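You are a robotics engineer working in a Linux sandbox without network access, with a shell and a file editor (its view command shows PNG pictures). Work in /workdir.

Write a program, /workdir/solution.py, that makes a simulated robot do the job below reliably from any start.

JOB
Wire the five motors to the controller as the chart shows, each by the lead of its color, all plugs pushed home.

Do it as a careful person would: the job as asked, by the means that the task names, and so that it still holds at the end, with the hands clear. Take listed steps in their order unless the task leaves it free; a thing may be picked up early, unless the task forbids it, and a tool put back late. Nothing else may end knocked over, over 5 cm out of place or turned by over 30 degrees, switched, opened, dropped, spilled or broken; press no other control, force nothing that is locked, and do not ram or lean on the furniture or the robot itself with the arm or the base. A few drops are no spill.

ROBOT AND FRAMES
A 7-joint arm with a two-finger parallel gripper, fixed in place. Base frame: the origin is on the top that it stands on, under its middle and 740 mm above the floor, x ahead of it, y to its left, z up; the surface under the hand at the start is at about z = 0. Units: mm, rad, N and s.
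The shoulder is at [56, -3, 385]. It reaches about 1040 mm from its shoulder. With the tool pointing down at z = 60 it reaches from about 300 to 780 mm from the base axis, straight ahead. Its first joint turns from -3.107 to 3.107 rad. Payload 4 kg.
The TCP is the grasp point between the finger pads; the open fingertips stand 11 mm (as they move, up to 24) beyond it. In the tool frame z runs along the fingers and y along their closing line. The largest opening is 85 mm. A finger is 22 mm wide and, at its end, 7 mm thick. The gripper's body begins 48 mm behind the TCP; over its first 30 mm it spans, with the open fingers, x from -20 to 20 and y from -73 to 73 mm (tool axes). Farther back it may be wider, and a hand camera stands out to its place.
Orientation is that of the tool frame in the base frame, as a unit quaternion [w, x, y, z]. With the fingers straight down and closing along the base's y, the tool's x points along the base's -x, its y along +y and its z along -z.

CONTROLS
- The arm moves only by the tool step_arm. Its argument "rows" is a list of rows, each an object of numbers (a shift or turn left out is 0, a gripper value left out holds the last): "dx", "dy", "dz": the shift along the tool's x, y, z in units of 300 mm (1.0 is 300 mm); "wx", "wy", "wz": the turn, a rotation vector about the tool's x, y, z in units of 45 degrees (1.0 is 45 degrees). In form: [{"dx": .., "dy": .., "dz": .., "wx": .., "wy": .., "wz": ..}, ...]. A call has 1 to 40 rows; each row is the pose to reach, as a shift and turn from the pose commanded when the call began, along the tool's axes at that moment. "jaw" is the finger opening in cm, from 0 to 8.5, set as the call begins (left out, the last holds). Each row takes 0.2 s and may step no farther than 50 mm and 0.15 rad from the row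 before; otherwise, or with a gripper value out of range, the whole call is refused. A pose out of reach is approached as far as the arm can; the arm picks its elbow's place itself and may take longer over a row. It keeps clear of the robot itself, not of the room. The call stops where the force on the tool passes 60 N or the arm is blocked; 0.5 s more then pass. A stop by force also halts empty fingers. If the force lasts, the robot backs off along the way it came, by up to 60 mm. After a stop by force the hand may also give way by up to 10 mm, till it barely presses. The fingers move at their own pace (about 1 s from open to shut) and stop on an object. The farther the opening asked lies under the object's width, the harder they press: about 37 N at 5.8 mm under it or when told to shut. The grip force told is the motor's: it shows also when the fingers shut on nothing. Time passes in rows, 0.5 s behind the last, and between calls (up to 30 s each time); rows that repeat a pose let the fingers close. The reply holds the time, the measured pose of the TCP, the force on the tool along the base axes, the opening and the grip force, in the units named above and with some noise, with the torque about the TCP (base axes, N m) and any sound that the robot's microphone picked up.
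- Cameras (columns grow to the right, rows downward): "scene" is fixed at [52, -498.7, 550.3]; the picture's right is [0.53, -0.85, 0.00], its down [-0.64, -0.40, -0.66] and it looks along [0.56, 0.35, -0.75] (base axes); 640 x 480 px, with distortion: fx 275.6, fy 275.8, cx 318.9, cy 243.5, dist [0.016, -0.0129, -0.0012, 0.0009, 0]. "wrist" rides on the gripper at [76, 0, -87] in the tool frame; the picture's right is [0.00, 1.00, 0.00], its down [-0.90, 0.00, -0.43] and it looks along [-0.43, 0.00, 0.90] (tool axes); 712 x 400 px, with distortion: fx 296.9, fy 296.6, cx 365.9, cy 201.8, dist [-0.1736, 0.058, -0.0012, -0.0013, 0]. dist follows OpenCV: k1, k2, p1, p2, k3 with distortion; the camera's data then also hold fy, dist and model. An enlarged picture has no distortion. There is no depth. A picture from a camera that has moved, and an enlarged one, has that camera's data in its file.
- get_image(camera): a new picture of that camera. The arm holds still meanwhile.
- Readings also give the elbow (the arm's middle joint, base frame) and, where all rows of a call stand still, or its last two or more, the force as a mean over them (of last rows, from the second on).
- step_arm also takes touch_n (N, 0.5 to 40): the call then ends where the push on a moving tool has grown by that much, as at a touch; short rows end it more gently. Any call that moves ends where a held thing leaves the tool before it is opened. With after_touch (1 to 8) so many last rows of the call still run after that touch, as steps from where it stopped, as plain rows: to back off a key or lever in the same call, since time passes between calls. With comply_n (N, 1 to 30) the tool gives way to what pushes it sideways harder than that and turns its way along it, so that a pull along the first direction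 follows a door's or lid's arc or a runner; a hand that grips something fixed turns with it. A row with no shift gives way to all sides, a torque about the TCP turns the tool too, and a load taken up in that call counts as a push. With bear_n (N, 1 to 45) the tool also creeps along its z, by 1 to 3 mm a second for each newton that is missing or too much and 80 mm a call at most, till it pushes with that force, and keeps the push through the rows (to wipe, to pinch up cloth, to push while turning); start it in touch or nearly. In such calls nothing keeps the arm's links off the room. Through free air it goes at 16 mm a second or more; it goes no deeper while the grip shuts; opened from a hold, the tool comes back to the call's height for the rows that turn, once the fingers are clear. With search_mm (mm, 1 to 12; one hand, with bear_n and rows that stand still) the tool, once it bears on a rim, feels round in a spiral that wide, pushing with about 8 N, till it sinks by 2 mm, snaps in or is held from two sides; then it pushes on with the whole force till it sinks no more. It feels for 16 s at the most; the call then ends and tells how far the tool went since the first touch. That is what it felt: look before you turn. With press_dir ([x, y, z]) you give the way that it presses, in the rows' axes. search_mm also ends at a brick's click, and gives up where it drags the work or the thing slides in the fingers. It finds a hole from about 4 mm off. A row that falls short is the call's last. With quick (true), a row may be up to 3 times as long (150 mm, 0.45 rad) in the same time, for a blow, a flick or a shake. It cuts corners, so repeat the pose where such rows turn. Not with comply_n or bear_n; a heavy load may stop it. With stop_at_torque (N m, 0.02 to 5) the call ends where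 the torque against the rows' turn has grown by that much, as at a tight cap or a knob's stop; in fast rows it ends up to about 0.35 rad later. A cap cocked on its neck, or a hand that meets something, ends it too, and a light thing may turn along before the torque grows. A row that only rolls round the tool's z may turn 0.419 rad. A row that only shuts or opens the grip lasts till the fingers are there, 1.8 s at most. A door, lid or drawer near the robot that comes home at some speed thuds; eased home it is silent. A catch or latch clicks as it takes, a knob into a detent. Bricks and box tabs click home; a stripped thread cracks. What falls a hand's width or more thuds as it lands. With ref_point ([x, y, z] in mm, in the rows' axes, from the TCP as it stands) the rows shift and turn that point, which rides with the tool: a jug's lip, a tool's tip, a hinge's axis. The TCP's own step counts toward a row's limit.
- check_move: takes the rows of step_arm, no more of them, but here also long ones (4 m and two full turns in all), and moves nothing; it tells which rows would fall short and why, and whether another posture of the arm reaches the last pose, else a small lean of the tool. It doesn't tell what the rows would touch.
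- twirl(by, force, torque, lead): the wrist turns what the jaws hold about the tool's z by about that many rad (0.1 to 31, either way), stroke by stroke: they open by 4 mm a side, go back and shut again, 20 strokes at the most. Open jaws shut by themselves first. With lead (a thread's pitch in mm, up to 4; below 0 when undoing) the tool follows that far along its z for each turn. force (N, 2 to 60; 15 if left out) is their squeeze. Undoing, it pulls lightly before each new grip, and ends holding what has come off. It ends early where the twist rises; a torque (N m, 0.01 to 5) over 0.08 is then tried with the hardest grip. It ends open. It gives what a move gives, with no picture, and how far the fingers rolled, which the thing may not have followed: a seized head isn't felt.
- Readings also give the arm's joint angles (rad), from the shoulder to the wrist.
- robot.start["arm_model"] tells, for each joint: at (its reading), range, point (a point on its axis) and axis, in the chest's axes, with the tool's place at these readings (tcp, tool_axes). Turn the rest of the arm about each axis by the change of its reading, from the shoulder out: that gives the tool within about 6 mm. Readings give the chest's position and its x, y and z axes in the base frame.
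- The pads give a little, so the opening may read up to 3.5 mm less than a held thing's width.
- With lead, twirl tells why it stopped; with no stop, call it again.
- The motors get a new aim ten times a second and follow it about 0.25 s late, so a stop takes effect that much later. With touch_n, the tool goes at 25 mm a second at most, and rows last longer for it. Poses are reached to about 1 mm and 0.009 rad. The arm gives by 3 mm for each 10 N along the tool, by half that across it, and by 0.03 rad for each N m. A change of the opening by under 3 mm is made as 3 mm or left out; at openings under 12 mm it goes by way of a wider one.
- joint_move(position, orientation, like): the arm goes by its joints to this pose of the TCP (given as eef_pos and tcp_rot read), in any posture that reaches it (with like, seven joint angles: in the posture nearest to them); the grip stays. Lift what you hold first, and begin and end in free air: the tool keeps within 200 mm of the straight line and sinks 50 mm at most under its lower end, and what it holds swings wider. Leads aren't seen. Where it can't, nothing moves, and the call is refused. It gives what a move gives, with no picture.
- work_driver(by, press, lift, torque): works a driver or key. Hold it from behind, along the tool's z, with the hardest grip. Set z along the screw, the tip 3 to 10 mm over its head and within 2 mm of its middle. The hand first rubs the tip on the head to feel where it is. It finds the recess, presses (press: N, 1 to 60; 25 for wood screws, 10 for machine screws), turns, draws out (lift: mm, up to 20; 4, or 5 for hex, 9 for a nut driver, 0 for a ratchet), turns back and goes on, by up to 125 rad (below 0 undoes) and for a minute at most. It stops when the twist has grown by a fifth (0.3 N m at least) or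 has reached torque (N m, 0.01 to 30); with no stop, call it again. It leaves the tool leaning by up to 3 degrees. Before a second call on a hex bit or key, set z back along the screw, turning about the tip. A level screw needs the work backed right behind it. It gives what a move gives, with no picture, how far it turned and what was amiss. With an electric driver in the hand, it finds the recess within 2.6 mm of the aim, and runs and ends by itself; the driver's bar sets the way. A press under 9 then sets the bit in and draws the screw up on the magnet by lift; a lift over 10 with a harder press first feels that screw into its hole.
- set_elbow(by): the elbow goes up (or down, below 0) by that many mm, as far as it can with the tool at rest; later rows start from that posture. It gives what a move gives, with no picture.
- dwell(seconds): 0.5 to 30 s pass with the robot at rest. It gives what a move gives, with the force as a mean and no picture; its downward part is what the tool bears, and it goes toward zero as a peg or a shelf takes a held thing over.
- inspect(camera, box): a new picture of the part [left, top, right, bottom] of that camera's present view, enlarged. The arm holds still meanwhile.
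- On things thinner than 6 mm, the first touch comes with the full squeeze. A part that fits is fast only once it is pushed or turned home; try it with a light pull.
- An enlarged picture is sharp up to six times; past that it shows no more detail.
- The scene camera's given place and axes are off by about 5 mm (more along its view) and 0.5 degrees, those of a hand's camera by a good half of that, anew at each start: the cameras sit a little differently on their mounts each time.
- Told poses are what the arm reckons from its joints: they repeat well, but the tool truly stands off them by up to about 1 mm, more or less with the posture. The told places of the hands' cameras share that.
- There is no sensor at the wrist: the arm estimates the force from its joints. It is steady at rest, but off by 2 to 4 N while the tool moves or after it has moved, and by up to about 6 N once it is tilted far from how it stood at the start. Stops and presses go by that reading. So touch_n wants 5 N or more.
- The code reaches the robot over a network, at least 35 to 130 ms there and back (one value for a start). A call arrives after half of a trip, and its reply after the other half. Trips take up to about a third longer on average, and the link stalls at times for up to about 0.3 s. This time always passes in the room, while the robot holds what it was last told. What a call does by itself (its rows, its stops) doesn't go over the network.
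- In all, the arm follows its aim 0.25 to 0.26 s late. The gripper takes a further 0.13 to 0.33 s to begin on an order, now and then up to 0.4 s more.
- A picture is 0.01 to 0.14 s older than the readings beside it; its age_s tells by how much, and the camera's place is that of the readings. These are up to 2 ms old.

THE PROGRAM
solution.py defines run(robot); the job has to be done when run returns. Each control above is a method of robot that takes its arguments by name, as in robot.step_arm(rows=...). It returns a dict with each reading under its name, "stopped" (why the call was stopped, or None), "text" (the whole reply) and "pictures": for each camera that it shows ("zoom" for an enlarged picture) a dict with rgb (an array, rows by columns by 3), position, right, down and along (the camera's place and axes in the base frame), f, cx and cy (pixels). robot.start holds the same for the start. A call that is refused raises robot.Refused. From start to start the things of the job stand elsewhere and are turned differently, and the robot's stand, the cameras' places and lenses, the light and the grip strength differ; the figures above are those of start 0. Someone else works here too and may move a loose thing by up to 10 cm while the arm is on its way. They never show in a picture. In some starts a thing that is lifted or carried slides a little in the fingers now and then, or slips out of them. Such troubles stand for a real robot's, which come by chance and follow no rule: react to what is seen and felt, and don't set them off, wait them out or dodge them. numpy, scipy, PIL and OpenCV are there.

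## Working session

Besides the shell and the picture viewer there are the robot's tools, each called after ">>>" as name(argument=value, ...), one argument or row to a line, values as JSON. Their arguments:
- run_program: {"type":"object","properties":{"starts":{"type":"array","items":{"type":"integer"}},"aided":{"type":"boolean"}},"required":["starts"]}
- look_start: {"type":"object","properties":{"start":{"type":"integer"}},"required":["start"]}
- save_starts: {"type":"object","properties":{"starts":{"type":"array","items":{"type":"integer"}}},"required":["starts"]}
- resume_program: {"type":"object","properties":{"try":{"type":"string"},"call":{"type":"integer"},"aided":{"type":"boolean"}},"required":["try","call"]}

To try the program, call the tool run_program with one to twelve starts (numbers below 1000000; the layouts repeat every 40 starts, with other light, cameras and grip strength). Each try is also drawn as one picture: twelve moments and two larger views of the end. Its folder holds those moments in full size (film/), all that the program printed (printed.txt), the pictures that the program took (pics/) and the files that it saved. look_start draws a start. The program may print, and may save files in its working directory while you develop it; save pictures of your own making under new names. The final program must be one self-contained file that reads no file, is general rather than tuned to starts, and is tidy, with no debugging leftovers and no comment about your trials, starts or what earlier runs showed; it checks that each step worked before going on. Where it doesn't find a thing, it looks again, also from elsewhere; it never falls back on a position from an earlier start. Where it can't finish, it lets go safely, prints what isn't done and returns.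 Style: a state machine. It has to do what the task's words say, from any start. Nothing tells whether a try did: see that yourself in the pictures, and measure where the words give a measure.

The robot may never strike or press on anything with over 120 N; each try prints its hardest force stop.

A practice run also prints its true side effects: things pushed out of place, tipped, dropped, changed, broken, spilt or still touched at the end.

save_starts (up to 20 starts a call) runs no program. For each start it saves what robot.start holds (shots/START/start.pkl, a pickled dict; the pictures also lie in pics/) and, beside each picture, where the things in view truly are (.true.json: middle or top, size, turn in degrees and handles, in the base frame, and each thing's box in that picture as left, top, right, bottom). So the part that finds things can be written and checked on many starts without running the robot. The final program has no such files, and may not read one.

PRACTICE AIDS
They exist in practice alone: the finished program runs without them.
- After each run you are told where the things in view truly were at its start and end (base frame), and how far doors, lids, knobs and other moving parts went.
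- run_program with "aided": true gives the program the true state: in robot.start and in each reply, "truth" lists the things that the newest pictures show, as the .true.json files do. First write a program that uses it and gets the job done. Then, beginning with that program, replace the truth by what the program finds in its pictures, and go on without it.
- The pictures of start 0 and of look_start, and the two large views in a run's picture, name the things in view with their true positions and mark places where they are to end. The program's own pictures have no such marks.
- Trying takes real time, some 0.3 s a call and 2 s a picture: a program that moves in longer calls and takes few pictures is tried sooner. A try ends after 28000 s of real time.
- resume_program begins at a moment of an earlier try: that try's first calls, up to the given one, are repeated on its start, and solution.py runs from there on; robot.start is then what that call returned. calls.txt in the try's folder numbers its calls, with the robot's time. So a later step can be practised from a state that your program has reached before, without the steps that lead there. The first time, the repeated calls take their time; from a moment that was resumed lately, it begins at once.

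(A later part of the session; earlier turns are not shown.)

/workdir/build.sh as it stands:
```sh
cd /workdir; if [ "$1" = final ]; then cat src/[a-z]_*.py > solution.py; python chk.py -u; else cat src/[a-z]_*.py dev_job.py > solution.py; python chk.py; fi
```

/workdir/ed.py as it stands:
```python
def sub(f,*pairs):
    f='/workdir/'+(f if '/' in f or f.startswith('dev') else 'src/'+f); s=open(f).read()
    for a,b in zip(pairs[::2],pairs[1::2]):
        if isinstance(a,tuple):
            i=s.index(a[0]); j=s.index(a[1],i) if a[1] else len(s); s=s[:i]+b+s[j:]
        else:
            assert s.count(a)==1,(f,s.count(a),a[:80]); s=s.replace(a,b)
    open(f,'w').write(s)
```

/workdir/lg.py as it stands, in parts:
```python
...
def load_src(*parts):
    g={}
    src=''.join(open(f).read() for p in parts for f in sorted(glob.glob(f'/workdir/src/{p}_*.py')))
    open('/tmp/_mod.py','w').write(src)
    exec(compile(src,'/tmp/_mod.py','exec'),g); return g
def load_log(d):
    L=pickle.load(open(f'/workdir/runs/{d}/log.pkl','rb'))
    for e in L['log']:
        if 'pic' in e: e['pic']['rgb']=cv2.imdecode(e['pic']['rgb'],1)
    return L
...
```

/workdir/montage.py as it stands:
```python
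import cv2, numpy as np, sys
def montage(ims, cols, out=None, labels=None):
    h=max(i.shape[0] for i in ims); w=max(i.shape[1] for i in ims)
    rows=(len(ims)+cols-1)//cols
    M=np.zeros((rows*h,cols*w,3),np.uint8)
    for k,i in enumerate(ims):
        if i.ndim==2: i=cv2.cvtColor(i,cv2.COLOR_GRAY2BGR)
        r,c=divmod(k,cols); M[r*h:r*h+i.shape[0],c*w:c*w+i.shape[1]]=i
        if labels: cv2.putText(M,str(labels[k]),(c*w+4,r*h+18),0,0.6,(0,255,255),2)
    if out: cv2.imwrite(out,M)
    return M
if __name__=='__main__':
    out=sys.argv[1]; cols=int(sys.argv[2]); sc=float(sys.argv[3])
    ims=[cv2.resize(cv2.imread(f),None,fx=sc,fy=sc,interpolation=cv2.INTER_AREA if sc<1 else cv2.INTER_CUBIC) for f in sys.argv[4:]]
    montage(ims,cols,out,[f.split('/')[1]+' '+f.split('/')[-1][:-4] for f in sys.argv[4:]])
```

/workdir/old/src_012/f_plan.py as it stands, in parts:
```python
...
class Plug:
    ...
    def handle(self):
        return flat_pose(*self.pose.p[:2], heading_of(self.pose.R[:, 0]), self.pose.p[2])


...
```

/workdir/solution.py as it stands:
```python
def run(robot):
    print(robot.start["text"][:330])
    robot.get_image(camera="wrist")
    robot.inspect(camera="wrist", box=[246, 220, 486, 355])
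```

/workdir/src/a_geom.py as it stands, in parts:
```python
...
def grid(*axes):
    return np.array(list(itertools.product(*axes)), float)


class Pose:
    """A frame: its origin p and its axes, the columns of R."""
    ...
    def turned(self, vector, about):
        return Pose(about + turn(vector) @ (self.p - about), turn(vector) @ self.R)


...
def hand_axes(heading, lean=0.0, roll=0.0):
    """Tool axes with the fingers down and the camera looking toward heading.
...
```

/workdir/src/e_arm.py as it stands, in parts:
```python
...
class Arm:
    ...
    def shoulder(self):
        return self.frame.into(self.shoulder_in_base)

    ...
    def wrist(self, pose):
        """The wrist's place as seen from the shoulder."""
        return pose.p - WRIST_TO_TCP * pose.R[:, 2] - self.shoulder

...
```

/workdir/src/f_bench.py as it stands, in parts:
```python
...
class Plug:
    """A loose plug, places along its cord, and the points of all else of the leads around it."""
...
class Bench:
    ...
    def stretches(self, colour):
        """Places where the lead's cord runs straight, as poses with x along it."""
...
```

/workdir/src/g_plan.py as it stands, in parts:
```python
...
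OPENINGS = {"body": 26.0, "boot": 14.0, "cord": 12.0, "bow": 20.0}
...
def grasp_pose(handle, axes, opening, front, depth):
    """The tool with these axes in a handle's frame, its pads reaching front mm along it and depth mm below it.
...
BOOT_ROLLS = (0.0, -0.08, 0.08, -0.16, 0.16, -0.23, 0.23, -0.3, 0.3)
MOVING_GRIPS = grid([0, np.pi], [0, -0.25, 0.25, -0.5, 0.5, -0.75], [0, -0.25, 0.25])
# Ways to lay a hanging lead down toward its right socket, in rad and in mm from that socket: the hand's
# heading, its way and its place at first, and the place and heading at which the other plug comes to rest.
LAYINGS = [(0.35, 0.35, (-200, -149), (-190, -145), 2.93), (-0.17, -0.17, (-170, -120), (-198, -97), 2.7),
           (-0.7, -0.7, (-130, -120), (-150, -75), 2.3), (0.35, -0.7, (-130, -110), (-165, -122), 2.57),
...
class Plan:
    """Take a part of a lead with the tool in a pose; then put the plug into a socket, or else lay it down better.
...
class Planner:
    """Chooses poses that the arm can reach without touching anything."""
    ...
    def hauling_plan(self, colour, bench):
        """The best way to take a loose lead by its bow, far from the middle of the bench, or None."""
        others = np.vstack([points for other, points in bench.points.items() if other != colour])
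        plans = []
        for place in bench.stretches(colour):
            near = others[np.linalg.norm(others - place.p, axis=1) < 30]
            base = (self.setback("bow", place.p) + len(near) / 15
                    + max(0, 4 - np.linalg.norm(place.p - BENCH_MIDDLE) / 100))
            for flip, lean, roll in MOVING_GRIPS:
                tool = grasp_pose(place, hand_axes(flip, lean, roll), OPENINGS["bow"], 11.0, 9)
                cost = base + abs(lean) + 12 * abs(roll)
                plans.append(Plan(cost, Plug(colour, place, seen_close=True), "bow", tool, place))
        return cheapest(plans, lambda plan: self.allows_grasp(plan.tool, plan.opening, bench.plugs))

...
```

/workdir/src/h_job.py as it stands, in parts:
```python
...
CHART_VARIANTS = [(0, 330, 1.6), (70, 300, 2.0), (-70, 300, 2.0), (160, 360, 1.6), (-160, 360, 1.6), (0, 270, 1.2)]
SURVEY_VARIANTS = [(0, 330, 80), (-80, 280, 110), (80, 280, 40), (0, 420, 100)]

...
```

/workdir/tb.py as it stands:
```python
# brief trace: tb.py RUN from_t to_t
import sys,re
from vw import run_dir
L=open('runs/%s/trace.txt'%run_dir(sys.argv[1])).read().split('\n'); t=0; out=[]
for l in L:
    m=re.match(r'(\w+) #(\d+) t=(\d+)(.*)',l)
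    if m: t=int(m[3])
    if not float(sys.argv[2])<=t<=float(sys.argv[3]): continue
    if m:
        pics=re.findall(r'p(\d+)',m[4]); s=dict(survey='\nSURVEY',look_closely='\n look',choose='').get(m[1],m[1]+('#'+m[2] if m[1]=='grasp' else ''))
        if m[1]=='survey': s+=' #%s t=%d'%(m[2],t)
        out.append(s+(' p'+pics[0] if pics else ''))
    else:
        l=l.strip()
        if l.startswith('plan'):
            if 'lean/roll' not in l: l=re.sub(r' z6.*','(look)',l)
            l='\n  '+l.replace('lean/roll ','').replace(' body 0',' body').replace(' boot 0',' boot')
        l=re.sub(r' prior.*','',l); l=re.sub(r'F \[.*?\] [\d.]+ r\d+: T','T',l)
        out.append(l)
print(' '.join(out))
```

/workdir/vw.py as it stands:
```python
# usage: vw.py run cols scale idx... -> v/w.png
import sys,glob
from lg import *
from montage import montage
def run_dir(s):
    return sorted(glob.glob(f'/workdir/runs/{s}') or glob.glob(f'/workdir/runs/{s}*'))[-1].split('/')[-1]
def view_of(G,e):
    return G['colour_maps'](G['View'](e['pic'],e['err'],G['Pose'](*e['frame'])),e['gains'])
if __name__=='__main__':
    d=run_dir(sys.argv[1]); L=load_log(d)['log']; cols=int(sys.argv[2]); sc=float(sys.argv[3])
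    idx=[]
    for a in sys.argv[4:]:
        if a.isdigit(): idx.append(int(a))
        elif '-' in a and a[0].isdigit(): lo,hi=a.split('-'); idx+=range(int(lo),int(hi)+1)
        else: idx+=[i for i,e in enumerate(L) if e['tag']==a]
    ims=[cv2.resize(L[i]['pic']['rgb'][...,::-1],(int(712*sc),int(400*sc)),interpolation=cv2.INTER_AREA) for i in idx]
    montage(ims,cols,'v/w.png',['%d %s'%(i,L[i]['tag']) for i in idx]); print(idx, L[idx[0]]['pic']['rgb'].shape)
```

>>> run_program(
  starts=[169],
)

```text
start 169: the program ran to its end; ended at 1191 s after 623 calls; force stops 0; side effects: none; picture: runs/057_start169/film.png
truly, at the start (base frame, mm): red motor lead middle [671.0, -118.0, 9.0]; red plug middle [682.0, -20.0, 6.0], turned -24.0 degrees; red plug middle [737.0, -45.0, 6.0], turned -24.0 degrees; green motor lead middle [484.0, -131.0, 3.0]; green plug middle [414.0, -69.0, 6.0], turned 30.0 degrees; green plug middle [465.0, -39.0, 6.0], turned 30.0 degrees; blue motor lead middle [922.0, -185.0, 3.0]; blue plug middle [888.0, -97.0, 6.0], turned 2.0 degrees; blue plug middle [948.0, -95.0, 6.0], turned 2.0 degrees; yellow motor lead middle [360.0, -102.0, 3.0]; yellow plug middle [338.0, -14.0, 6.0], turned 4.0 degrees; yellow plug middle [398.0, -11.0, 6.0], turned 4.0 degrees; orange motor lead middle [648.0, -176.0, 3.0]; orange plug middle [590.0, -102.0, 6.0], turned 19.0 degrees; orange plug middle [647.0, -82.0, 6.0], turned 19.0 degrees; wiring chart middle [513.0, 301.0, 133.0], turned -9.0 degrees
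truly, at the end (base frame, mm): red motor lead middle [430.0, -95.0, 19.0]; red plug middle [360.0, -9.0, 34.0], turned 1.0 degrees; red plug middle [494.0, 2.0, 34.0], turned 0.0 degrees; green motor lead middle [482.0, -90.0, 16.0]; green plug middle [425.0, -9.0, 34.0], turned 1.0 degrees; green plug middle [532.0, 2.0, 34.0], turned 0.0 degrees; blue motor lead middle [646.0, -90.0, 24.0]; blue plug middle [715.0, -9.0, 34.0], turned 180.0 degrees; blue plug middle [570.0, 2.0, 34.0], turned -180.0 degrees; yellow motor lead middle [701.0, -88.0, 27.0]; yellow plug middle [780.0, -9.0, 34.0], turned 180.0 degrees; yellow plug middle [608.0, 2.0, 34.0], turned 180.0 degrees; orange motor lead middle [741.0, -82.0, 13.0]; orange plug middle [646.0, 2.0, 34.0], turned 0.0 degrees; orange plug middle [845.0, -9.0, 34.0], turned -1.0 degrees
g1 g6b r5^ r0 o4^ o9b!lin o9b yB y3^!lif y3^!lif y3b yM y8b! y8b bH b7^ b2 | seated 10 snapped 10 gaps 0.4..0.9 cpu 133 elbow 319 J6 short 0
```

```bash
cd /workdir && cp old/solution_final_055.py solution.py && md5sum solution.py && ls runs | tail -1
```

```text
50ae309208a66ba0beaa4346eccd6411  solution.py
057_start169
```

```bash
cd /workdir && python tb.py 057_start169 900 1100 | cut -c1-500; sed -n 455,466p runs/056_start169/calls.txt | tr '\n' ';'; cat > solution.py <<'E'
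def run(robot):
    print(robot.start["text"][:330])
    robot.get_image(camera="wrist")
    robot.inspect(camera="wrist", box=[246, 220, 486, 355])
E
```

```text
SURVEY #469 t=900 p131 b[319 -112]91 b[379 -109]90  
  plan b[319 -112]91(look) 
 look p134 close 0.94 [318.4 -111.4 6.6]  
  plan b[379 -109]90(look) 
 look p137 close 0.90 [378.6 -108.8 6.4]  
  plan b[371 -245]5 z2 p0 r0 cov0 sock None bow 0 cost 26.5 end0 RESORT [-43 -0] tip 0 snag 0.0 reach 716 
SURVEY #487 t=926 p140 JOINT [-0.89 0.95 -1.04 1.61 0.89 1.13 -1.97] -> [-0.30 0.67 0.03 1.64 -0.02 0.83 -1.24] b[318 -112]90 b[378 -109]90  
  plan b[318 -112]90(look) 
 look p143 close 0.93 [318.4 -111.4 6.8]  
  plan b[378 -109]90(look) 
 look p146 close 0.94 [379.1 -108.3 5.8]  
  plan b[365 -245]3 z2 p0 r0 cov0 sock None bow 0 cost 26.5 end0 RESORT [-43 -0] tip 0 snag 0.0 reach 708 
SURVEY #506 t=958 p149 JOINT [-0.40 1.06 -0.70 0.99 0.63 1.27 -1.77] -> [-0.13 0.96 0.01 1.00 -0.01 1.18 -1.43] b[319 -112]91 b[379 -109]91  
  plan b[319 -112]91(look) 
 look p152 close 0.97 [318.2 -111.3 6.8]  
  plan b[379 -109]91(look) 
 look p155 close 0.98 [378.3 -109.0 6.7]  
  plan b[299 -227]118 z2 p0 r0 cov0 sock None bow 0 cost 26.5 end0 RESORT [-43 0] tip 0 snag 0.0 reach 715 grasp#525 #529 [295.9 -219.0 25.5] T jaw 2.6 lift lay_down rest [110 -175 2] hd 90 rise 
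SURVEY #543 t=1056 p158 JOINT [-0.59 0.87 -0.76 1.29 0.60 1.21 -1.76] -> [-0.21 0.74 0.02 1.30 -0.01 1.10 -1.33] b[23 -97]124 b[-67 -128]150  
  plan b[23 -97]124 z6 p0 r0 cov0 sock 7 body cost 13.6 end1 [0 -0] tip 0 snag 0.0 reach 546 lay [-15 -105] 42 
 look p161 close 0.97 [23.5 -98.0 7.3]  
  plan b[23 -98]125 z7 p1 r2 cov0 sock 7 body cost 13.8 end1 [2 -0] tip -0 snag 0.0 reach 552 lay [-15 -105] 42 grasp#556 #560 [26.4 -101.2 24.5] T jaw 18.2 lift p164 held [-4.4 0.2 18.2][-0.0 -0.3 -0.2] 0.93 18.2 carry
455 850.6 s step_arm;456 850.8 s inspect;457 855.4 s step_arm;458 856.6 s step_arm;459 858.0 s step_arm;460 861.2 s step_arm;461 862.6 s step_arm;462 864.0 s step_arm;463 865.6 s step_arm;464 866.9 s step_arm;465 868.5 s step_arm;466 873.5 s step_arm;
```

>>> resume_program(
  try="056_start169",
  call=461,
)

```text
start 169: the program ran to its end; ended at 863 s after 2 calls; force stops 0; side effects: none; picture: runs/058_start169/film.png
truly, at the start (base frame, mm): red motor lead middle [671.0, -118.0, 9.0]; red plug middle [682.0, -20.0, 6.0], turned -24.0 degrees; red plug middle [737.0, -45.0, 6.0], turned -24.0 degrees; green motor lead middle [484.0, -131.0, 3.0]; green plug middle [414.0, -69.0, 6.0], turned 30.0 degrees; green plug middle [465.0, -39.0, 6.0], turned 30.0 degrees; blue motor lead middle [922.0, -185.0, 3.0]; blue plug middle [888.0, -97.0, 6.0], turned 2.0 degrees; blue plug middle [948.0, -95.0, 6.0], turned 2.0 degrees; yellow motor lead middle [360.0, -102.0, 3.0]; yellow plug middle [338.0, -14.0, 6.0], turned 4.0 degrees; yellow plug middle [398.0, -11.0, 6.0], turned 4.0 degrees; orange motor lead middle [648.0, -176.0, 3.0]; orange plug middle [590.0, -102.0, 6.0], turned 19.0 degrees; orange plug middle [647.0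, -82.0, 6.0], turned 19.0 degrees; wiring chart middle [513.0, 301.0, 133.0], turned -9.0 degrees
truly, at the end (base frame, mm): red motor lead middle [429.0, -95.0, 19.0]; red plug middle [360.0, -9.0, 34.0], turned 1.0 degrees; red plug middle [493.0, 2.0, 34.0], turned -2.0 degrees; green motor lead middle [480.0, -90.0, 16.0]; green plug middle [425.0, -9.0, 34.0], turned 0.0 degrees; green plug middle [532.0, 2.0, 34.0], turned 0.0 degrees; blue motor lead middle [922.0, -185.0, 3.0]; blue plug middle [888.0, -97.0, 6.0], turned 2.0 degrees; blue plug middle [948.0, -95.0, 6.0], turned 2.0 degrees; yellow motor lead middle [683.0, -87.0, 15.0]; yellow plug middle [608.0, 2.0, 34.0], turned 0.0 degrees; yellow plug middle [780.0, -9.0, 34.0], turned 0.0 degrees; orange motor lead middle [740.0, -82.0, 13.0]; orange plug middle [646.0, 2.0, 34.0], turned 0.0 degrees; orange plug middle [845.0, -9.0, 34.0], turned -1.0 degrees
time_s: 862.6
eef_pos: [860.2, -207.2, 29.1]
tcp_rot: [0.043, 0.77, -0.577, 0.27]
ft_force: [-2.1, -0.8, -0.6]
mean force: [-2.21, -0.85, -0.36]
torque: [-0.11, -0.14, 0.11]
grip_width: 0.0
grasp_force: 25.1
joint angles: [-0.246, 1.473, -0.449, 0.623, 1.077, 0.808, -1.667]
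elbow: [464.0, -107.2, 429.1]
joints allow a turn about
```

```bash
cd /workdir && cp old/solution_final_055.py solution.py && md5sum solution.py && ls runs | tail -1; ls runs/$(ls runs | tail -1)/pics | tail -6
```

```text
50ae309208a66ba0beaa4346eccd6411  solution.py
058_start169
514_wrist.json
514_wrist.png
515_zoom.json
515_zoom.png
```

```bash
cd /workdir && md5sum solution.py && python - <<'E'
import cv2,numpy as np
from montage import montage
d='runs/058_start169/pics/'
montage([cv2.resize(cv2.imread(d+n),(712,400)) for n in ('514_wrist.png','515_zoom.png')],2,'v/w.png',['wide','zoom'])
E
python - <<'E'
import numpy as np
from scipy.spatial.transform import Rotation as R
M=R.from_quat([0.77,-0.577,0.27,0.043]).as_matrix(); p=np.array([860.2,-207.2,29.1])
print(M.round(2))
for x in (-11,0,11):
    for y in (-7,0,7): print(x,y,(p+M@[x,y,24]).round(1))
E
```

```text
50ae309208a66ba0beaa4346eccd6411  solution.py
[[ 0.19 -0.91  0.37]
 [-0.86 -0.33 -0.38]
 [ 0.47 -0.25 -0.85]]
-11 -7 [ 873.3 -204.4    5.3]
-11 0 [ 866.9 -206.7    3.6]
-11 7 [ 860.5 -209.1    1.9]
0 -7 [ 875.4 -213.9   10.4]
0 0 [ 869.  -216.3    8.7]
0 7 [ 862.6 -218.6    7. ]
11 -7 [ 877.4 -223.5   15.5]
11 0 [ 871.1 -225.8   13.8]
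11 7 [ 864.7 -228.1   12.1]
```

View /workdir/v/w.png

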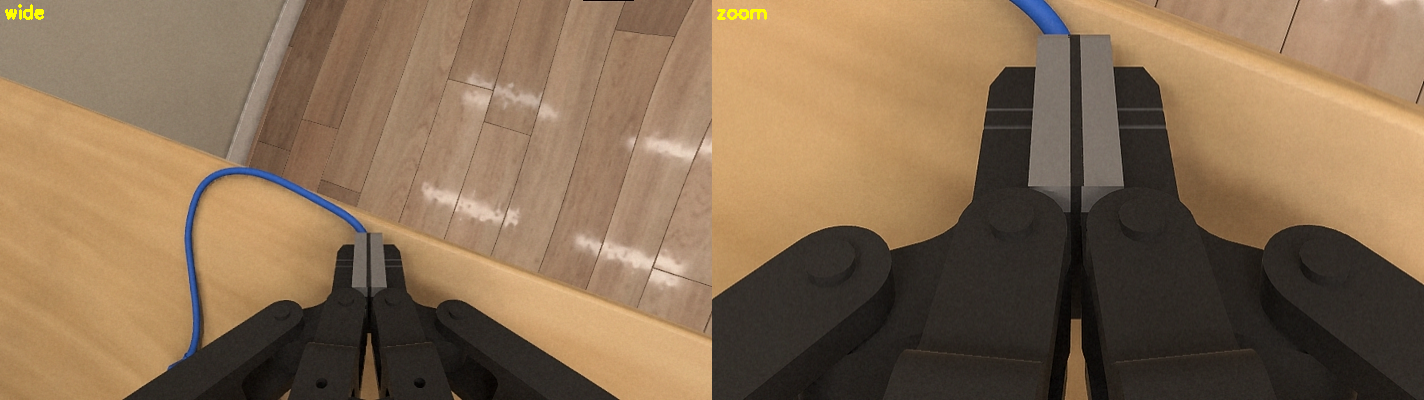

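```bash
cd /workdir && cat lg.py | head -40; echo ------; cat t_ord2.py | head -40; echo ------; cat runs/056_start169/pics/452_wrist.json; ls runs/056_start169/pics | grep wrist.png | sed -n '37,80p' | tr '\n' ' '
```

```text
import pickle, cv2, numpy as np, glob, sys
def load_src(*parts):
    g={}
    src=''.join(open(f).read() for p in parts for f in sorted(glob.glob(f'/workdir/src/{p}_*.py')))
    open('/tmp/_mod.py','w').write(src)
    exec(compile(src,'/tmp/_mod.py','exec'),g); return g
def load_log(d):
    L=pickle.load(open(f'/workdir/runs/{d}/log.pkl','rb'))
    for e in L['log']:
        if 'pic' in e: e['pic']['rgb']=cv2.imdecode(e['pic']['rgb'],1)
    return L
np.set_printoptions(suppress=True,linewidth=170)
def draw(G,v,pose,im,col=(255,255,255),k=1):
    pts,_,_=G['plug_outline'](v,pose,99)
    for p in v.project(pose.out(pts)): cv2.circle(im,tuple(np.round(((p+.5)*k-.5)*8).astype(int)),10,col,-1,cv2.LINE_AA,shift=3)
------
from lg import *
import itertools
G=load_src('a','b','c','d','e','f','g'); S=G['SOCKETS']
W={'red':(0,5),'green':(1,6),'blue':(2,7),'yellow':(3,8),'orange':(4,9)}
B=pickle.load(open('benches.pkl','rb'))
def cov(c,P):
    left,right=sorted(S[list(W[c]),0]); x,y=np.reshape(P,(-1,3))[:,:2].T
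    legs=np.hypot(np.minimum(abs(x-left),abs(x-right)),np.maximum(0,-140-y)); bottom=np.hypot(np.maximum(np.maximum(left-x,x-right),0),y+140)
    return np.maximum(np.exp(-(np.minimum(legs,bottom)/28)**2),0.15*((left<x)&(x<right)))
full={c[0]:c for c in W}
for s in sorted(B):
    b=B[s]; harm={};cr={}
    for f,l in itertools.permutations(W,2):
        c=cov(f,[p for col,p,h in b['plugs'] if col==l]); harm[f,l]=4*c.sum()+14*(c.min() if len(c) else 0)
        P=b['points'][l]; P=P[P[:,1]<-10]; cr[f,l]=min(1,(cov(f,P)>0.85).sum()/25)
    def ev(o): return sum(harm[p] for p in itertools.combinations(o,2)),[sum(cr[f,l] for f in o[:i]) for i,l in enumerate(o)]
    def show(o): h,n=ev(o); return '%s h%4.1f n%s'%(''.join(c[0] for c in o),h,''.join('%d'%round(k) for k in n))
    done=[]
    for t in b['line'].split():
        if t[0] in full and t[1].isdigit() and full[t[0]] not in done: done.append(full[t[0]])
    O=list(itertools.permutations(W))
    print('%2d'%s,'ran',show(done),'g%2d'%sum(t[0] in full for t in b['line'].split()),'| w0',show(min(O,key=lambda o:ev(o)[0])),'| w2',show(min(O,key=lambda o:ev(o)[0]+2*sum(k*k for k in ev(o)[1]))))
------
{"position": [608.6, -199.8, 328.9], "right": [-1.0, 0.0011, -0.0061], "down": [-0.0016, 0.9021, 0.4316], "along": [0.006, 0.4316, -0.9021], "f": 296.9, "cx": 365.9, "cy": 201.8, "fy": 296.6, "dist": [-0.1736, 0.058, -0.0012, -0.0013, 0], "model": "radial", "age_s": 0.119}450_wrist.png 452_wrist.png 454_wrist.png 469_wrist.png 471_wrist.png 474_wrist.png 489_wrist.png 491_wrist.png 494_wrist.png 520_wrist.png 522_wrist.png 525_wrist.png 540_wrist.png 542_wrist.png 545_wrist.png 559_wrist.png 561_wrist.png 564_wrist.png 590_wrist.png 592_wrist.png 595_wrist.png 610_wrist.png 612_wrist.png 615_wrist.png 629_wrist.png 632_wrist.png 635_wrist.png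 660_wrist.png 662_wrist.png 666_wrist.png 680_wrist.png 682_wrist.png 685_wrist.png 699_wrist.png 702_wrist.png 705_wrist.png 730_wrist.png 732_wrist.png 735_wrist.png 750_wrist.png 752_wrist.png 755_wrist.png 769_wrist.png 771_wrist.png 
```

```bash
cd /workdir && cat > t_haul.py <<'E'
from lg import *
import json,time
G=load_src('a','b','c','d','e','f','g'); Pose=G['Pose']
log=load_log('057_start169'); e=[x for x in log['log'] if x['tag']=='survey'][-1]
import os
shot=sorted(glob.glob('shots/*/start.pkl'))[0]
class R: start=pickle.load(open(shot,'rb'))
arm=G['Arm'](R); arm.frame=Pose(*e['frame']); arm.camera_error=e['err']; arm.gains=e['gains']
W={'red':(0,5),'green':(1,6),'blue':(2,7),'yellow':(3,8),'orange':(4,9)}
seated={s:c for c in W for s in W[c] if c!='blue'}
P=sorted(glob.glob('runs/056_start169/pics/*_wrist.png'))[3:]
def view(p):
    pic=json.load(open(p[:-3]+'json')); pic['rgb']=cv2.imread(p)[...,::-1].copy()
    return G['colour_maps'](G['View'](pic,e['err'],arm.frame),e['gains'])
print('shoulder',arm.shoulder.round())
def show(plan):
    if not plan: return 'None'
    a=plan.handle.R.T@plan.tool.R[:,2]
    return '%s hd %4.0f fingers %s bite %4.1f reach %3.0f cost %.1f'%(plan.handle.p[:2].round(),np.degrees(G['heading_of'](plan.handle.R[:,0])),a.round(2),G['bite'](plan.handle,plan.tool),np.linalg.norm(arm.wrist(plan.tool)),plan.cost)
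if __name__=='__main__':
  for k in range(11,26):
    b=G['Bench']([view(p) for p in P[3*k:3*k+3]],{'blue':2},seated)
    pl=G['Planner'](arm,W,seated); t=time.time(); plan=pl.hauling_plan('blue',b)
    print(P[3*k][-13:-10],len(b.stretches('blue')),show(plan),'%.1fs'%(time.time()-t))
E
python t_haul.py
```

```text
shoulder [-510.  -14.  385.]
450 20 [ 370. -245.] hd    3 fingers [ 0.68 -0.   -0.73] bite  2.0 reach 712 cost 1.2 0.3s
469 18 [ 366. -245.] hd    4 fingers [ 0.68 -0.   -0.73] bite  2.0 reach 710 cost 1.2 0.7s
489 12 [ 298. -225.] hd  108 fingers [-0.48 -0.22 -0.85] bite -2.2 reach 700 cost 4.7 0.3s
520 20 [ 367. -245.] hd    3 fingers [ 0.68 -0.   -0.73] bite  2.0 reach 709 cost 1.2 0.6s
540 17 [ 369. -245.] hd    4 fingers [ 0.68 -0.   -0.73] bite  2.0 reach 712 cost 1.2 0.5s
559 12 [ 299. -225.] hd  109 fingers [-0.48 -0.22 -0.85] bite -2.2 reach 700 cost 4.7 0.7s
590 21 [ 364. -246.] hd    2 fingers [ 0.68 -0.   -0.73] bite  2.0 reach 704 cost 1.2 0.8s
610 16 [ 367. -246.] hd    3 fingers [ 0.68 -0.   -0.73] bite  2.0 reach 710 cost 1.2 0.9s
629 13 [ 300. -226.] hd  111 fingers [-0.48 -0.22 -0.85] bite -2.2 reach 697 cost 4.7 0.5s
660 19 [ 369. -246.] hd    4 fingers [ 0.68 -0.   -0.73] bite  2.0 reach 712 cost 1.2 0.5s
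680 16 [ 372. -245.] hd    7 fingers [ 0.68 -0.   -0.73] bite  2.0 reach 720 cost 1.2 0.7s
699 13 [ 299. -221.] hd  102 fingers [-0.48 -0.22 -0.85] bite -2.2 reach 714 cost 4.7 0.2s
730 20 [ 373. -246.] hd    6 fingers [ 0.68 -0.   -0.73] bite  2.0 reach 719 cost 1.1 0.4s
750 19 [ 371. -245.] hd    3 fingers [ 0.68 -0.   -0.73] bite  2.0 reach 713 cost 1.2 0.6s
769 13 [ 299. -218.] hd   98 fingers [-0.48 -0.22 -0.85] bite -2.2 reach 721 cost 4.7 0.6s
```

```bash
cd /workdir && python - <<'E'
from ed import sub
sub('g_plan.py',
"""MOVING_GRIPS = grid([0, np.pi], [0, -0.25, 0.25, -0.5, 0.5, -0.75], [0, -0.25, 0.25])
""",
"""MOVING_GRIPS = grid([0, np.pi], [0, -0.25, 0.25, -0.5, 0.5, -0.75], [0, -0.25, 0.25])
# A rolled hand's pads meet too high for a cord on the bench, so there it turns askew and leans farther instead.
HAULING_GRIPS = grid([0, np.pi], [0, -0.25, 0.25, -0.5, 0.5, -0.75, -0.95], [0, -0.35, 0.35])
""",
"""            for flip, lean, roll in MOVING_GRIPS:
                tool = grasp_pose(place, hand_axes(flip, lean, roll), OPENINGS["bow"], 11.0, 9)
                cost = base + abs(lean) + 12 * abs(roll)
                plans.append(Plan(cost, Plug(colour, place, seen_close=True), "bow", tool, place))
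""",
"""            for flip, lean, skew in HAULING_GRIPS:
                frame = place.turned(UP * skew, place.p)
                tool = grasp_pose(frame, hand_axes(flip, lean), OPENINGS["bow"], 11.0, 9)
                cost = base + abs(lean) + 3 * abs(skew)
                plans.append(Plan(cost, Plug(colour, frame, seen_close=True), "bow", tool, frame))
""")
sub('h_job.py',
"SURVEY_VARIANTS = [(0, 330, 80), (-80, 280, 110), (80, 280, 40), (0, 420, 100)]",
"SURVEY_VARIANTS = [(0, 330, 80), (-80, 280, 110), (80, 280, 40), (0, 420, 100)] * 2")
E
python t_haul.py
cat > t_haul2.py <<'E'
# reach of the haul when the lead lies farther out: old grips (unrolled) against new
from t_haul import *
b=G['Bench']([view(p) for p in P[33:36]],{'blue':2},seated); base=b.points['blue'].copy(); b.plugs=[]
new=G['HAULING_GRIPS']; old=new[(new[:,2]==0)&(new[:,1]>-0.8)]
for dx,dy in ((0,0),(20,0),(40,0),(60,0),(80,0),(100,0),(40,60),(80,60)):
    b.points['blue']=base+[dx,dy,0]; out=[]
    for grips in (old,new):
        G['HAULING_GRIPS']=grips; out.append(show(G['Planner'](arm,W,seated).hauling_plan('blue',b)))
    print(dx,dy,'| old',out[0][:12],'| new',out[1])
E
python t_haul2.py
```

```text
shoulder [-510.  -14.  385.]
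450 20 [ 370. -245.] hd    3 fingers [ 0.68 -0.   -0.73] bite  2.0 reach 712 cost 1.2 0.7s
469 18 [ 366. -245.] hd    4 fingers [ 0.68 -0.   -0.73] bite  2.0 reach 710 cost 1.2 0.5s
489 12 [ 392. -169.] hd  141 fingers [-0.81  0.   -0.58] bite  2.0 reach 719 cost 2.4 0.3s
520 20 [ 367. -245.] hd    3 fingers [ 0.68 -0.   -0.73] bite  2.0 reach 709 cost 1.2 0.4s
540 17 [ 369. -245.] hd    4 fingers [ 0.68 -0.   -0.73] bite  2.0 reach 712 cost 1.2 0.5s
559 12 [ 394. -171.] hd  141 fingers [-0.81 -0.   -0.58] bite  2.0 reach 720 cost 2.3 0.3s
590 21 [ 364. -246.] hd    2 fingers [ 0.68 -0.   -0.73] bite  2.0 reach 704 cost 1.2 0.5s
610 16 [ 367. -246.] hd    3 fingers [ 0.68 -0.   -0.73] bite  2.0 reach 710 cost 1.2 0.5s
629 13 [ 392. -169.] hd  143 fingers [-0.81  0.   -0.58] bite  2.0 reach 714 cost 2.4 0.4s
660 19 [ 369. -246.] hd    4 fingers [ 0.68 -0.   -0.73] bite  2.0 reach 712 cost 1.2 0.4s
680 16 [ 372. -245.] hd    7 fingers [ 0.68 -0.   -0.73] bite  2.0 reach 720 cost 1.2 0.4s
699 13 [ 395. -174.] hd  141 fingers [-0.81  0.   -0.58] bite  2.0 reach 721 cost 2.3 0.3s
730 20 [ 373. -246.] hd    6 fingers [ 0.68 -0.   -0.73] bite  2.0 reach 719 cost 1.1 0.4s
750 19 [ 371. -245.] hd    3 fingers [ 0.68 -0.   -0.73] bite  2.0 reach 713 cost 1.2 0.5s
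769 13 [ 392. -169.] hd  143 fingers [-0.81 -0.   -0.58] bite  2.0 reach 712 cost 2.4 0.5s
shoulder [-510.  -14.  385.]
0 0 | old [ 370. -245. | new [ 370. -245.] hd    3 fingers [ 0.68 -0.   -0.73] bite  2.0 reach 712 cost 1.2
20 0 | old [ 376. -245. | new [ 376. -245.] hd  177 fingers [-0.68 -0.   -0.73] bite  2.0 reach 712 cost 1.1
40 0 | old [ 382. -244. | new [ 410. -245.] hd    3 fingers [ 0.81 -0.   -0.58] bite  2.0 reach 722 cost 1.0
60 0 | old [ 388. -242. | new [ 416. -245.] hd  177 fingers [-0.81 -0.   -0.58] bite  2.0 reach 719 cost 0.9
80 0 | old [ 393. -239. | new [ 422. -244.] hd  174 fingers [-0.81  0.   -0.58] bite  2.0 reach 721 cost 0.9
100 0 | old None | new [ 413. -239.] hd  162 fingers [-0.81 -0.   -0.58] bite  2.0 reach 710 cost 1.0
40 60 | old [ 396. -185. | new [ 396. -185.] hd  177 fingers [-0.68 -0.   -0.73] bite  2.0 reach 716 cost 1.1
80 60 | old [ 393. -179. | new [ 436. -185.] hd  177 fingers [-0.81 -0.   -0.58] bite  2.0 reach 722 cost 0.9
```

```bash
cd /workdir && sh build.sh | tail -1 && cat >> solution.py <<'E'


HAULING_GRIPS = grid([0, np.pi], [-0.95], [-0.35, 0.35])
_choose, _hauled = Planner.choose, []


def _forced(self, bench):
    if not _hauled:
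        _hauled.append(1)
        plan = self.hauling_plan("blue", bench)
        if plan:
            return plan
    return _choose(self, bench)


Planner.choose = _forced
E
```

```text
ok 2058 lines
```

>>> run_program(
  starts=[169,157,163],
)

```text
start 169: the program ran to its end; ended at 973 s after 474 calls; force stops 0; side effects: none; picture: runs/059_start169/film.png
truly, at the start (base frame, mm): red motor lead middle [671.0, -118.0, 9.0]; red plug middle [682.0, -20.0, 6.0], turned -24.0 degrees; red plug middle [737.0, -45.0, 6.0], turned -24.0 degrees; green motor lead middle [484.0, -131.0, 3.0]; green plug middle [414.0, -69.0, 6.0], turned 30.0 degrees; green plug middle [465.0, -39.0, 6.0], turned 30.0 degrees; blue motor lead middle [922.0, -185.0, 3.0]; blue plug middle [888.0, -97.0, 6.0], turned 2.0 degrees; blue plug middle [948.0, -95.0, 6.0], turned 2.0 degrees; yellow motor lead middle [360.0, -102.0, 3.0]; yellow plug middle [338.0, -14.0, 6.0], turned 4.0 degrees; yellow plug middle [398.0, -11.0, 6.0], turned 4.0 degrees; orange motor lead middle [648.0, -176.0, 3.0]; orange plug middle [590.0, -102.0, 6.0], turned 19.0 degrees; orange plug middle [647.0, -82.0, 6.0], turned 19.0 degrees; wiring chart middle [513.0, 301.0, 133.0], turned -9.0 degrees
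truly, at the end (base frame, mm): red motor lead middle [433.0, -94.0, 18.0]; red plug middle [360.0, -9.0, 34.0], turned 0.0 degrees; red plug middle [494.0, 2.0, 34.0], turned 0.0 degrees; green motor lead middle [481.0, -91.0, 16.0]; green plug middle [425.0, -9.0, 34.0], turned 1.0 degrees; green plug middle [532.0, 2.0, 34.0], turned 0.0 degrees; blue motor lead middle [662.0, -67.0, 24.0]; blue plug middle [570.0, 2.0, 34.0], turned -180.0 degrees; blue plug middle [715.0, -9.0, 34.0], turned 180.0 degrees; yellow motor lead middle [688.0, -88.0, 15.0]; yellow plug middle [608.0, 2.0, 34.0], turned 0.0 degrees; yellow plug middle [780.0, -9.0, 34.0], turned 0.0 degrees; orange motor lead middle [741.0, -82.0, 14.0]; orange plug middle [646.0, 2.0, 34.0], turned 0.0 degrees; orange plug middle [845.0, -9.0, 34.0], turned -1.0 degrees
bH g1 g6 rB oB r5^ r0 bC b2 b7 o4^ o9b y8b^ y3 | seated 10 snapped 10 gaps 0.5..0.8 cpu 108 elbow 305 J3 short 0

start 157: the program ran to its end; ended at 2402 s after 1294 calls; force stops 0; side effects: none; picture: runs/059_start157/film.png
truly, at the start (base frame, mm): red motor lead middle [711.0, -288.0, 3.0]; red plug middle [703.0, -195.0, 6.0], turned -14.0 degrees; red plug middle [762.0, -209.0, 6.0], turned -14.0 degrees; green motor lead middle [489.0, -278.0, 3.0]; green plug middle [417.0, -218.0, 6.0], turned 32.0 degrees; green plug middle [468.0, -186.0, 6.0], turned 32.0 degrees; blue motor lead middle [924.0, -194.0, 3.0]; blue plug middle [893.0, -106.0, 6.0], turned 1.0 degrees; blue plug middle [953.0, -105.0, 6.0], turned 1.0 degrees; yellow motor lead middle [289.0, -194.0, 3.0]; yellow plug middle [213.0, -139.0, 6.0], turned 35.0 degrees; yellow plug middle [261.0, -104.0, 6.0], turned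 35.0 degrees; orange motor lead middle [649.0, -207.0, 4.0]; orange plug middle [657.0, -109.0, 6.0], turned -20.0 degrees; orange plug middle [713.0, -130.0, 6.0], turned -20.0 degrees; wiring chart middle [606.0, 176.0, 133.0], turned -1.0 degrees
truly, at the end (base frame, mm): red motor lead middle [428.0, -190.0, 17.0]; red plug middle [360.0, -109.0, 34.0], turned 1.0 degrees; red plug middle [494.0, -98.0, 34.0], turned 0.0 degrees; green motor lead middle [481.0, -190.0, 15.0]; green plug middle [425.0, -109.0, 34.0], turned 0.0 degrees; green plug middle [532.0, -98.0, 34.0], turned 0.0 degrees; blue motor lead middle [639.0, -191.0, 17.0]; blue plug middle [570.0, -98.0, 34.0], turned 1.0 degrees; blue plug middle [715.0, -109.0, 34.0], turned 0.0 degrees; yellow motor lead middle [289.0, -194.0, 3.0]; yellow plug middle [213.0, -139.0, 6.0], turned 35.0 degrees; yellow plug middle [261.0, -104.0, 6.0], turned 35.0 degrees; orange motor lead middle [719.0, -200.0, 21.0]; orange plug middle [646.0, -98.0, 34.0], turned 0.0 degrees; orange plug middle [862.0, -247.0, 10.0], turned 28.0 degrees; wiring chart middle [606.0, 176.0, 133.0], turned -1.0 degrees
Not done: the orange lead is not plugged into the motor.
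Not done: the yellow lead is not plugged into the controller.
Not done: the yellow lead is not plugged into the motor.
bH g6 g1 r5^ r0 o4^! o4^! o4^++v o4 o9b bC b2^ b7!lif POP b7 o4^+ oC! o4^U oC o9b! o9b! o9b! o9b! o9b! o4^U+ oB! o4^U o9b! o9b! o9b! o9b! o9b! o9b! o4^U o9b! oM o9b! o9b! o9b! o9b! o4^U | seated 7 snapped 7 gaps 9.0..9.0 cpu 264 elbow 304 J4 short 0

start 163: the program ran to its end; ended at 676 s after 369 calls; force stops 0; side effects: none; picture: runs/059_start163/film.png
truly, at the start (base frame, mm): red motor lead middle [341.0, -521.0, 4.0]; red plug middle [435.0, -485.0, 6.0], turned -87.0 degrees; red plug middle [426.0, -558.0, 6.0], turned -92.0 degrees; green motor lead middle [192.0, -334.0, 3.0]; green plug middle [210.0, -242.0, 6.0], turned -30.0 degrees; green plug middle [262.0, -272.0, 6.0], turned -30.0 degrees; blue motor lead middle [486.0, -715.0, 3.0]; blue plug middle [465.0, -624.0, 6.0], turned -6.0 degrees; blue plug middle [525.0, -630.0, 6.0], turned -6.0 degrees; yellow motor lead middle [-31.0, -262.0, 3.0]; yellow plug middle [33.0, -194.0, 6.0], turned -62.0 degrees; yellow plug middle [61.0, -247.0, 6.0], turned -62.0 degrees; orange motor lead middle [315.0, -524.0, 3.0]; orange plug middle [297.0, -436.0, 6.0], turned -8.0 degrees; orange plug middle [356.0, -436.0, 6.0], turned -8.0 degrees; wiring chart middle [473.0, -77.0, 133.0], turned -37.0 degrees
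truly, at the end (base frame, mm): red motor lead middle [177.0, -303.0, 20.0]; red plug middle [178.0, -190.0, 34.0], turned -44.0 degrees; red plug middle [280.0, -277.0, 34.0], turned -45.0 degrees; green motor lead middle [206.0, -333.0, 15.0]; green plug middle [224.0, -236.0, 34.0], turned -44.0 degrees; green plug middle [307.0, -304.0, 34.0], turned -45.0 degrees; blue motor lead middle [322.0, -449.0, 19.0]; blue plug middle [429.0, -441.0, 34.0], turned 135.0 degrees; blue plug middle [334.0, -331.0, 34.0], turned 136.0 degrees; yellow motor lead middle [355.0, -479.0, 19.0]; yellow plug middle [361.0, -358.0, 35.0], turned -46.0 degrees; yellow plug middle [475.0, -487.0, 34.0], turned -46.0 degrees; orange motor lead middle [395.0, -513.0, 16.0]; orange plug middle [388.0, -384.0, 34.0], turned -44.0 degrees; orange plug middle [521.0, -533.0, 34.0], turned -46.0 degrees; wiring chart middle [473.0, -77.0, 133.0], turned -37.0 degrees
bH g6 g1 r5^ r0 b7 b2 o4^ o9 y8^ y3 | seated 10 snapped 10 gaps 0.4..1.0 cpu 75 elbow 397 J3 short 0
```

```bash
cd /workdir && cp old/solution_final_055.py solution.py; for d in $(ls runs | tail -3); do echo $d; python tb.py $d 0 230 | cut -c1-330 | head -9; done
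```

```text
059_start157
find_rig p0 agreeing 16 shoulder [-510.7 85.0 384.8] err [0.0 -0.3 3.1] [0.3 5.2 -1.1] frame [570.2 -87.0 0.1] -0.0045 align p6 agreeing 21 shoulder [-510.2 88.1 384.7] err [-0.4 -0.2 3.0] [0.4 5.4 -5.8] frame [570.2 -87.0 0.2] 0.0015 read_chart p8 
SURVEY #26 t=41 p12 r[192 -124]76 r[132 -109]79 o[87 -23]69 o[143 -44]69 y[-358 -53]126 y[-308 -18]125 g[-153 -132]121 g[-102 -101]120 b[323 -20]86 b[383 -20]88  
  plan b[393 -150]5 z2 p0 r0 cov0 sock None bow 0 cost 2.4 end0 [-54 0] tip 0 snag 0.0 reach 714 grasp#32 jaw 2.5 lift lay_down rest [5 -70 2] hd 89 rise 
SURVEY #47 t=101 p15 r[192 -124]76 r[133 -109]76 o[117 -36]82 o[87 -23]69 y[-357 -53]125 y[-308 -18]124 g[-153 -132]121 g[-102 -101]121 b[126 -73]-3 b[141 -44]34  
  plan g[-153 -132]121 z6 p0 r2 cov0 sock 6 body cost 22.1 end-1 [0 -0] tip 0 snag 0.0 reach 427 
 look p18 close 0.93 [-153.4 -132.0 5.9]  
  plan g[-153 -132]121 z6 p0 r3 cov0 sock 6 body cost 22.1 end-1 [1 1] tip -0 snag 0.0 reach 432 grasp#60 #64 [-151.5 -135.6 24.3] T jaw 18.0 lift p21 held [-4.8 0.6 19.3][-0.5 0.1 0.4] 0.91 18.0 carry line_up p22 held [-4.5 0.0 19.6][-0.6 0.4 0.6] 0.87 18.0 socket [-0.2 -0.1 -0.2] push press 12N/-4.1 17N/0.4 snap 2N/0.5 jaw 18.
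SURVEY #76 t=154 p23 r[192 -124]76 r[134 -109]75 o[118 -36]82 o[87 -23]69 y[-358 -53]125 y[-308 -18]125 g[-96 -75]80 b[126 -72]-3 b[141 -43]34  
  plan g[-96 -75]80 z6 p-4 r1 cov0 sock 1 body cost 0.5 [4 0] tip 0 snag 0.0 reach 455 
059_start163
find_rig p0 agreeing 16 shoulder [-426.2 29.9 384.7] err [0.9 1.1 3.1] [-5.8 0.3 -6.4] frame [342.1 -321.0 0.0] -0.7799 align p6 agreeing 21 shoulder [-426.4 27.2 384.7] err [1.3 1.0 3.0] [-5.8 0.1 -1.4] frame [342.1 -321.0 0.0] -0.7864 read_chart p8 
SURVEY #25 t=34 p12 JOINT [-0.86 0.63 0.43 1.59 -0.29 1.00 -0.98] -> [-1.12 0.60 0.01 1.58 -0.00 0.96 -1.23] r[227 -108]43 r[181 -50]49 o[48 -113]126 o[89 -72]127 y[-253 -145]74 y[-310 -128]74 g[-150 -38]103 g[-92 -22]105 b[300 -126]129 b[347 -89]130  
  plan b[429 -149]153 z2 p0 r0 cov0 sock None bow 0 cost 2.0 end0 [-54 0] tip 0 snag 0.0 reach 647 grasp#32 jaw 2.9 lift lay_down rest [20 -175 2] hd 58 rise 
SURVEY #47 t=97 p15 JOINT [-0.89 0.62 0.38 1.58 -0.26 0.99 -1.00] -> [-1.12 0.60 0.02 1.58 -0.01 0.96 -1.22] r[210 -118]34 r[180 -51]49 o[47 -112]121 o[92 -62]119 y[-252 -145]73 y[-310 -128]74 g[-150 -38]103 g[-92 -22]104 b[94 -107]61 b[179 -164]32  
  plan g[-150 -38]103 z6 p-3 r1 cov0 sock 6 body cost 26.3 end-1 [-3 0] tip 0 snag 0.0 reach 282 
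 look p18 close 0.98 [-150.0 -37.1 6.0]  
  plan g[-150 -37]104 z6 p0 r0 cov0 sock 6 body cost 26.0 end-1 [-0 0] tip 0 snag 0.0 reach 290 grasp#60 #64 [-148.5 -40.4 24.0] T jaw 18.0 lift p21 held [-4.0 0.8 18.8][0.1 -0.8 -0.1] 0.93 18.0 carry line_up p22 held [-3.8 1.0 19.1][0.2 -0.0 0.0] 0.86 18.0 socket [0.0 -0.1 -0.2] push press 9N/-0.2 snap 3N/-0.2 jaw 18.0 
SURVEY #75 t=146 p23 r[210 -118]33 r[180 -51]50 o[47 -112]120 o[93 -62]118 y[-253 -145]73 y[-310 -128]74 g[-95 -23]95 b[94 -107]61 b[179 -164]32  
  plan g[-95 -23]95 z6 p4 r0 cov0 sock 1 body cost 0.4 [13 -0] tip -0 snag 0.0 reach 366 
059_start169
find_rig p0 agreeing 16 shoulder [-509.5 -12.6 385.0] err [-1.5 -0.1 0.2] [2.4 0.6 -1.8] frame [569.4 14.2 0.0] 0.0032 align p6 agreeing 20 shoulder [-509.4 -14.4 385.2] err [-1.3 -0.1 0.3] [2.5 0.4 1.2] frame [569.4 14.2 -0.2] -0.0005 read_chart p8 
SURVEY #26 t=39 p12 JOINT [-0.41 0.78 -0.37 1.30 0.28 1.12 -1.55] -> [-0.21 0.74 0.02 1.31 -0.02 1.09 -1.33] r[167 -59]66 r[112 -35]65 o[20 -116]108 o[77 -96]107 y[-232 -28]93 y[-172 -24]92 g[-105 -54]118 g[-156 -84]119 b[319 -111]91 b[379 -109]90  
  plan b[394 -238]8 z2 p0 r0 cov0 sock None bow 0 cost 2.2 end0 [-54 0] tip 0 snag 0.0 reach 716 grasp#33 jaw 2.6 lift lay_down rest [-10 -70 2] hd 89 rise 
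SURVEY #48 t=104 p15 r[124 -36]76 r[106 -30]66 o[20 -116]109 o[75 -96]107 y[-232 -27]93 y[-172 -24]92 g[-105 -54]118 g[-156 -84]119 b[105 -89]-12 b[133 -65]23  
  plan g[-105 -54]118 z6 p-2 r0 cov0 sock 1 body cost 44.5 end1 [6 0] tip 0 snag 0.0 reach 434 
 look p18 close 0.95 [-104.6 -53.3 6.3]  
  plan g[-105 -53]120 z6 p0 r0 cov0 sock 1 body cost 44.4 end1 [9 0] tip 0 snag 0.0 reach 443 grasp#61 #65 [-100.3 -59.5 25.2] T jaw 18.2 lift p21 held [-4.6 0.3 21.0][-0.0 3.8 0.1] 0.97 18.2 carry line_up p22 held [-4.8 0.2 21.2][0.1 0.9 0.1] 0.99 18.2 socket [0.4 0.1 0.2] push press 13N/-5.4 16N/-1.3 snap -1N/-0.7 jaw 18.2 
SURVEY #77 t=158 p23 JOINT [-0.48 0.80 -0.49 1.29 0.38 1.15 -1.62] -> [-0.21 0.74 0.02 1.30 -0.01 1.10 -1.34] r[124 -37]77 r[104 -29]68 o[20 -116]109 o[74 -97]107 y[-232 -28]93 y[-171 -24]93 g[-156 -84]119 b[133 -65]23 b[105 -89]-12  
  plan g[-156 -84]119 z6 p-1 r0 cov0 sock 6 body cost 0.8 [-2 -0] tip 4 snag 0.0 reach 359 
```

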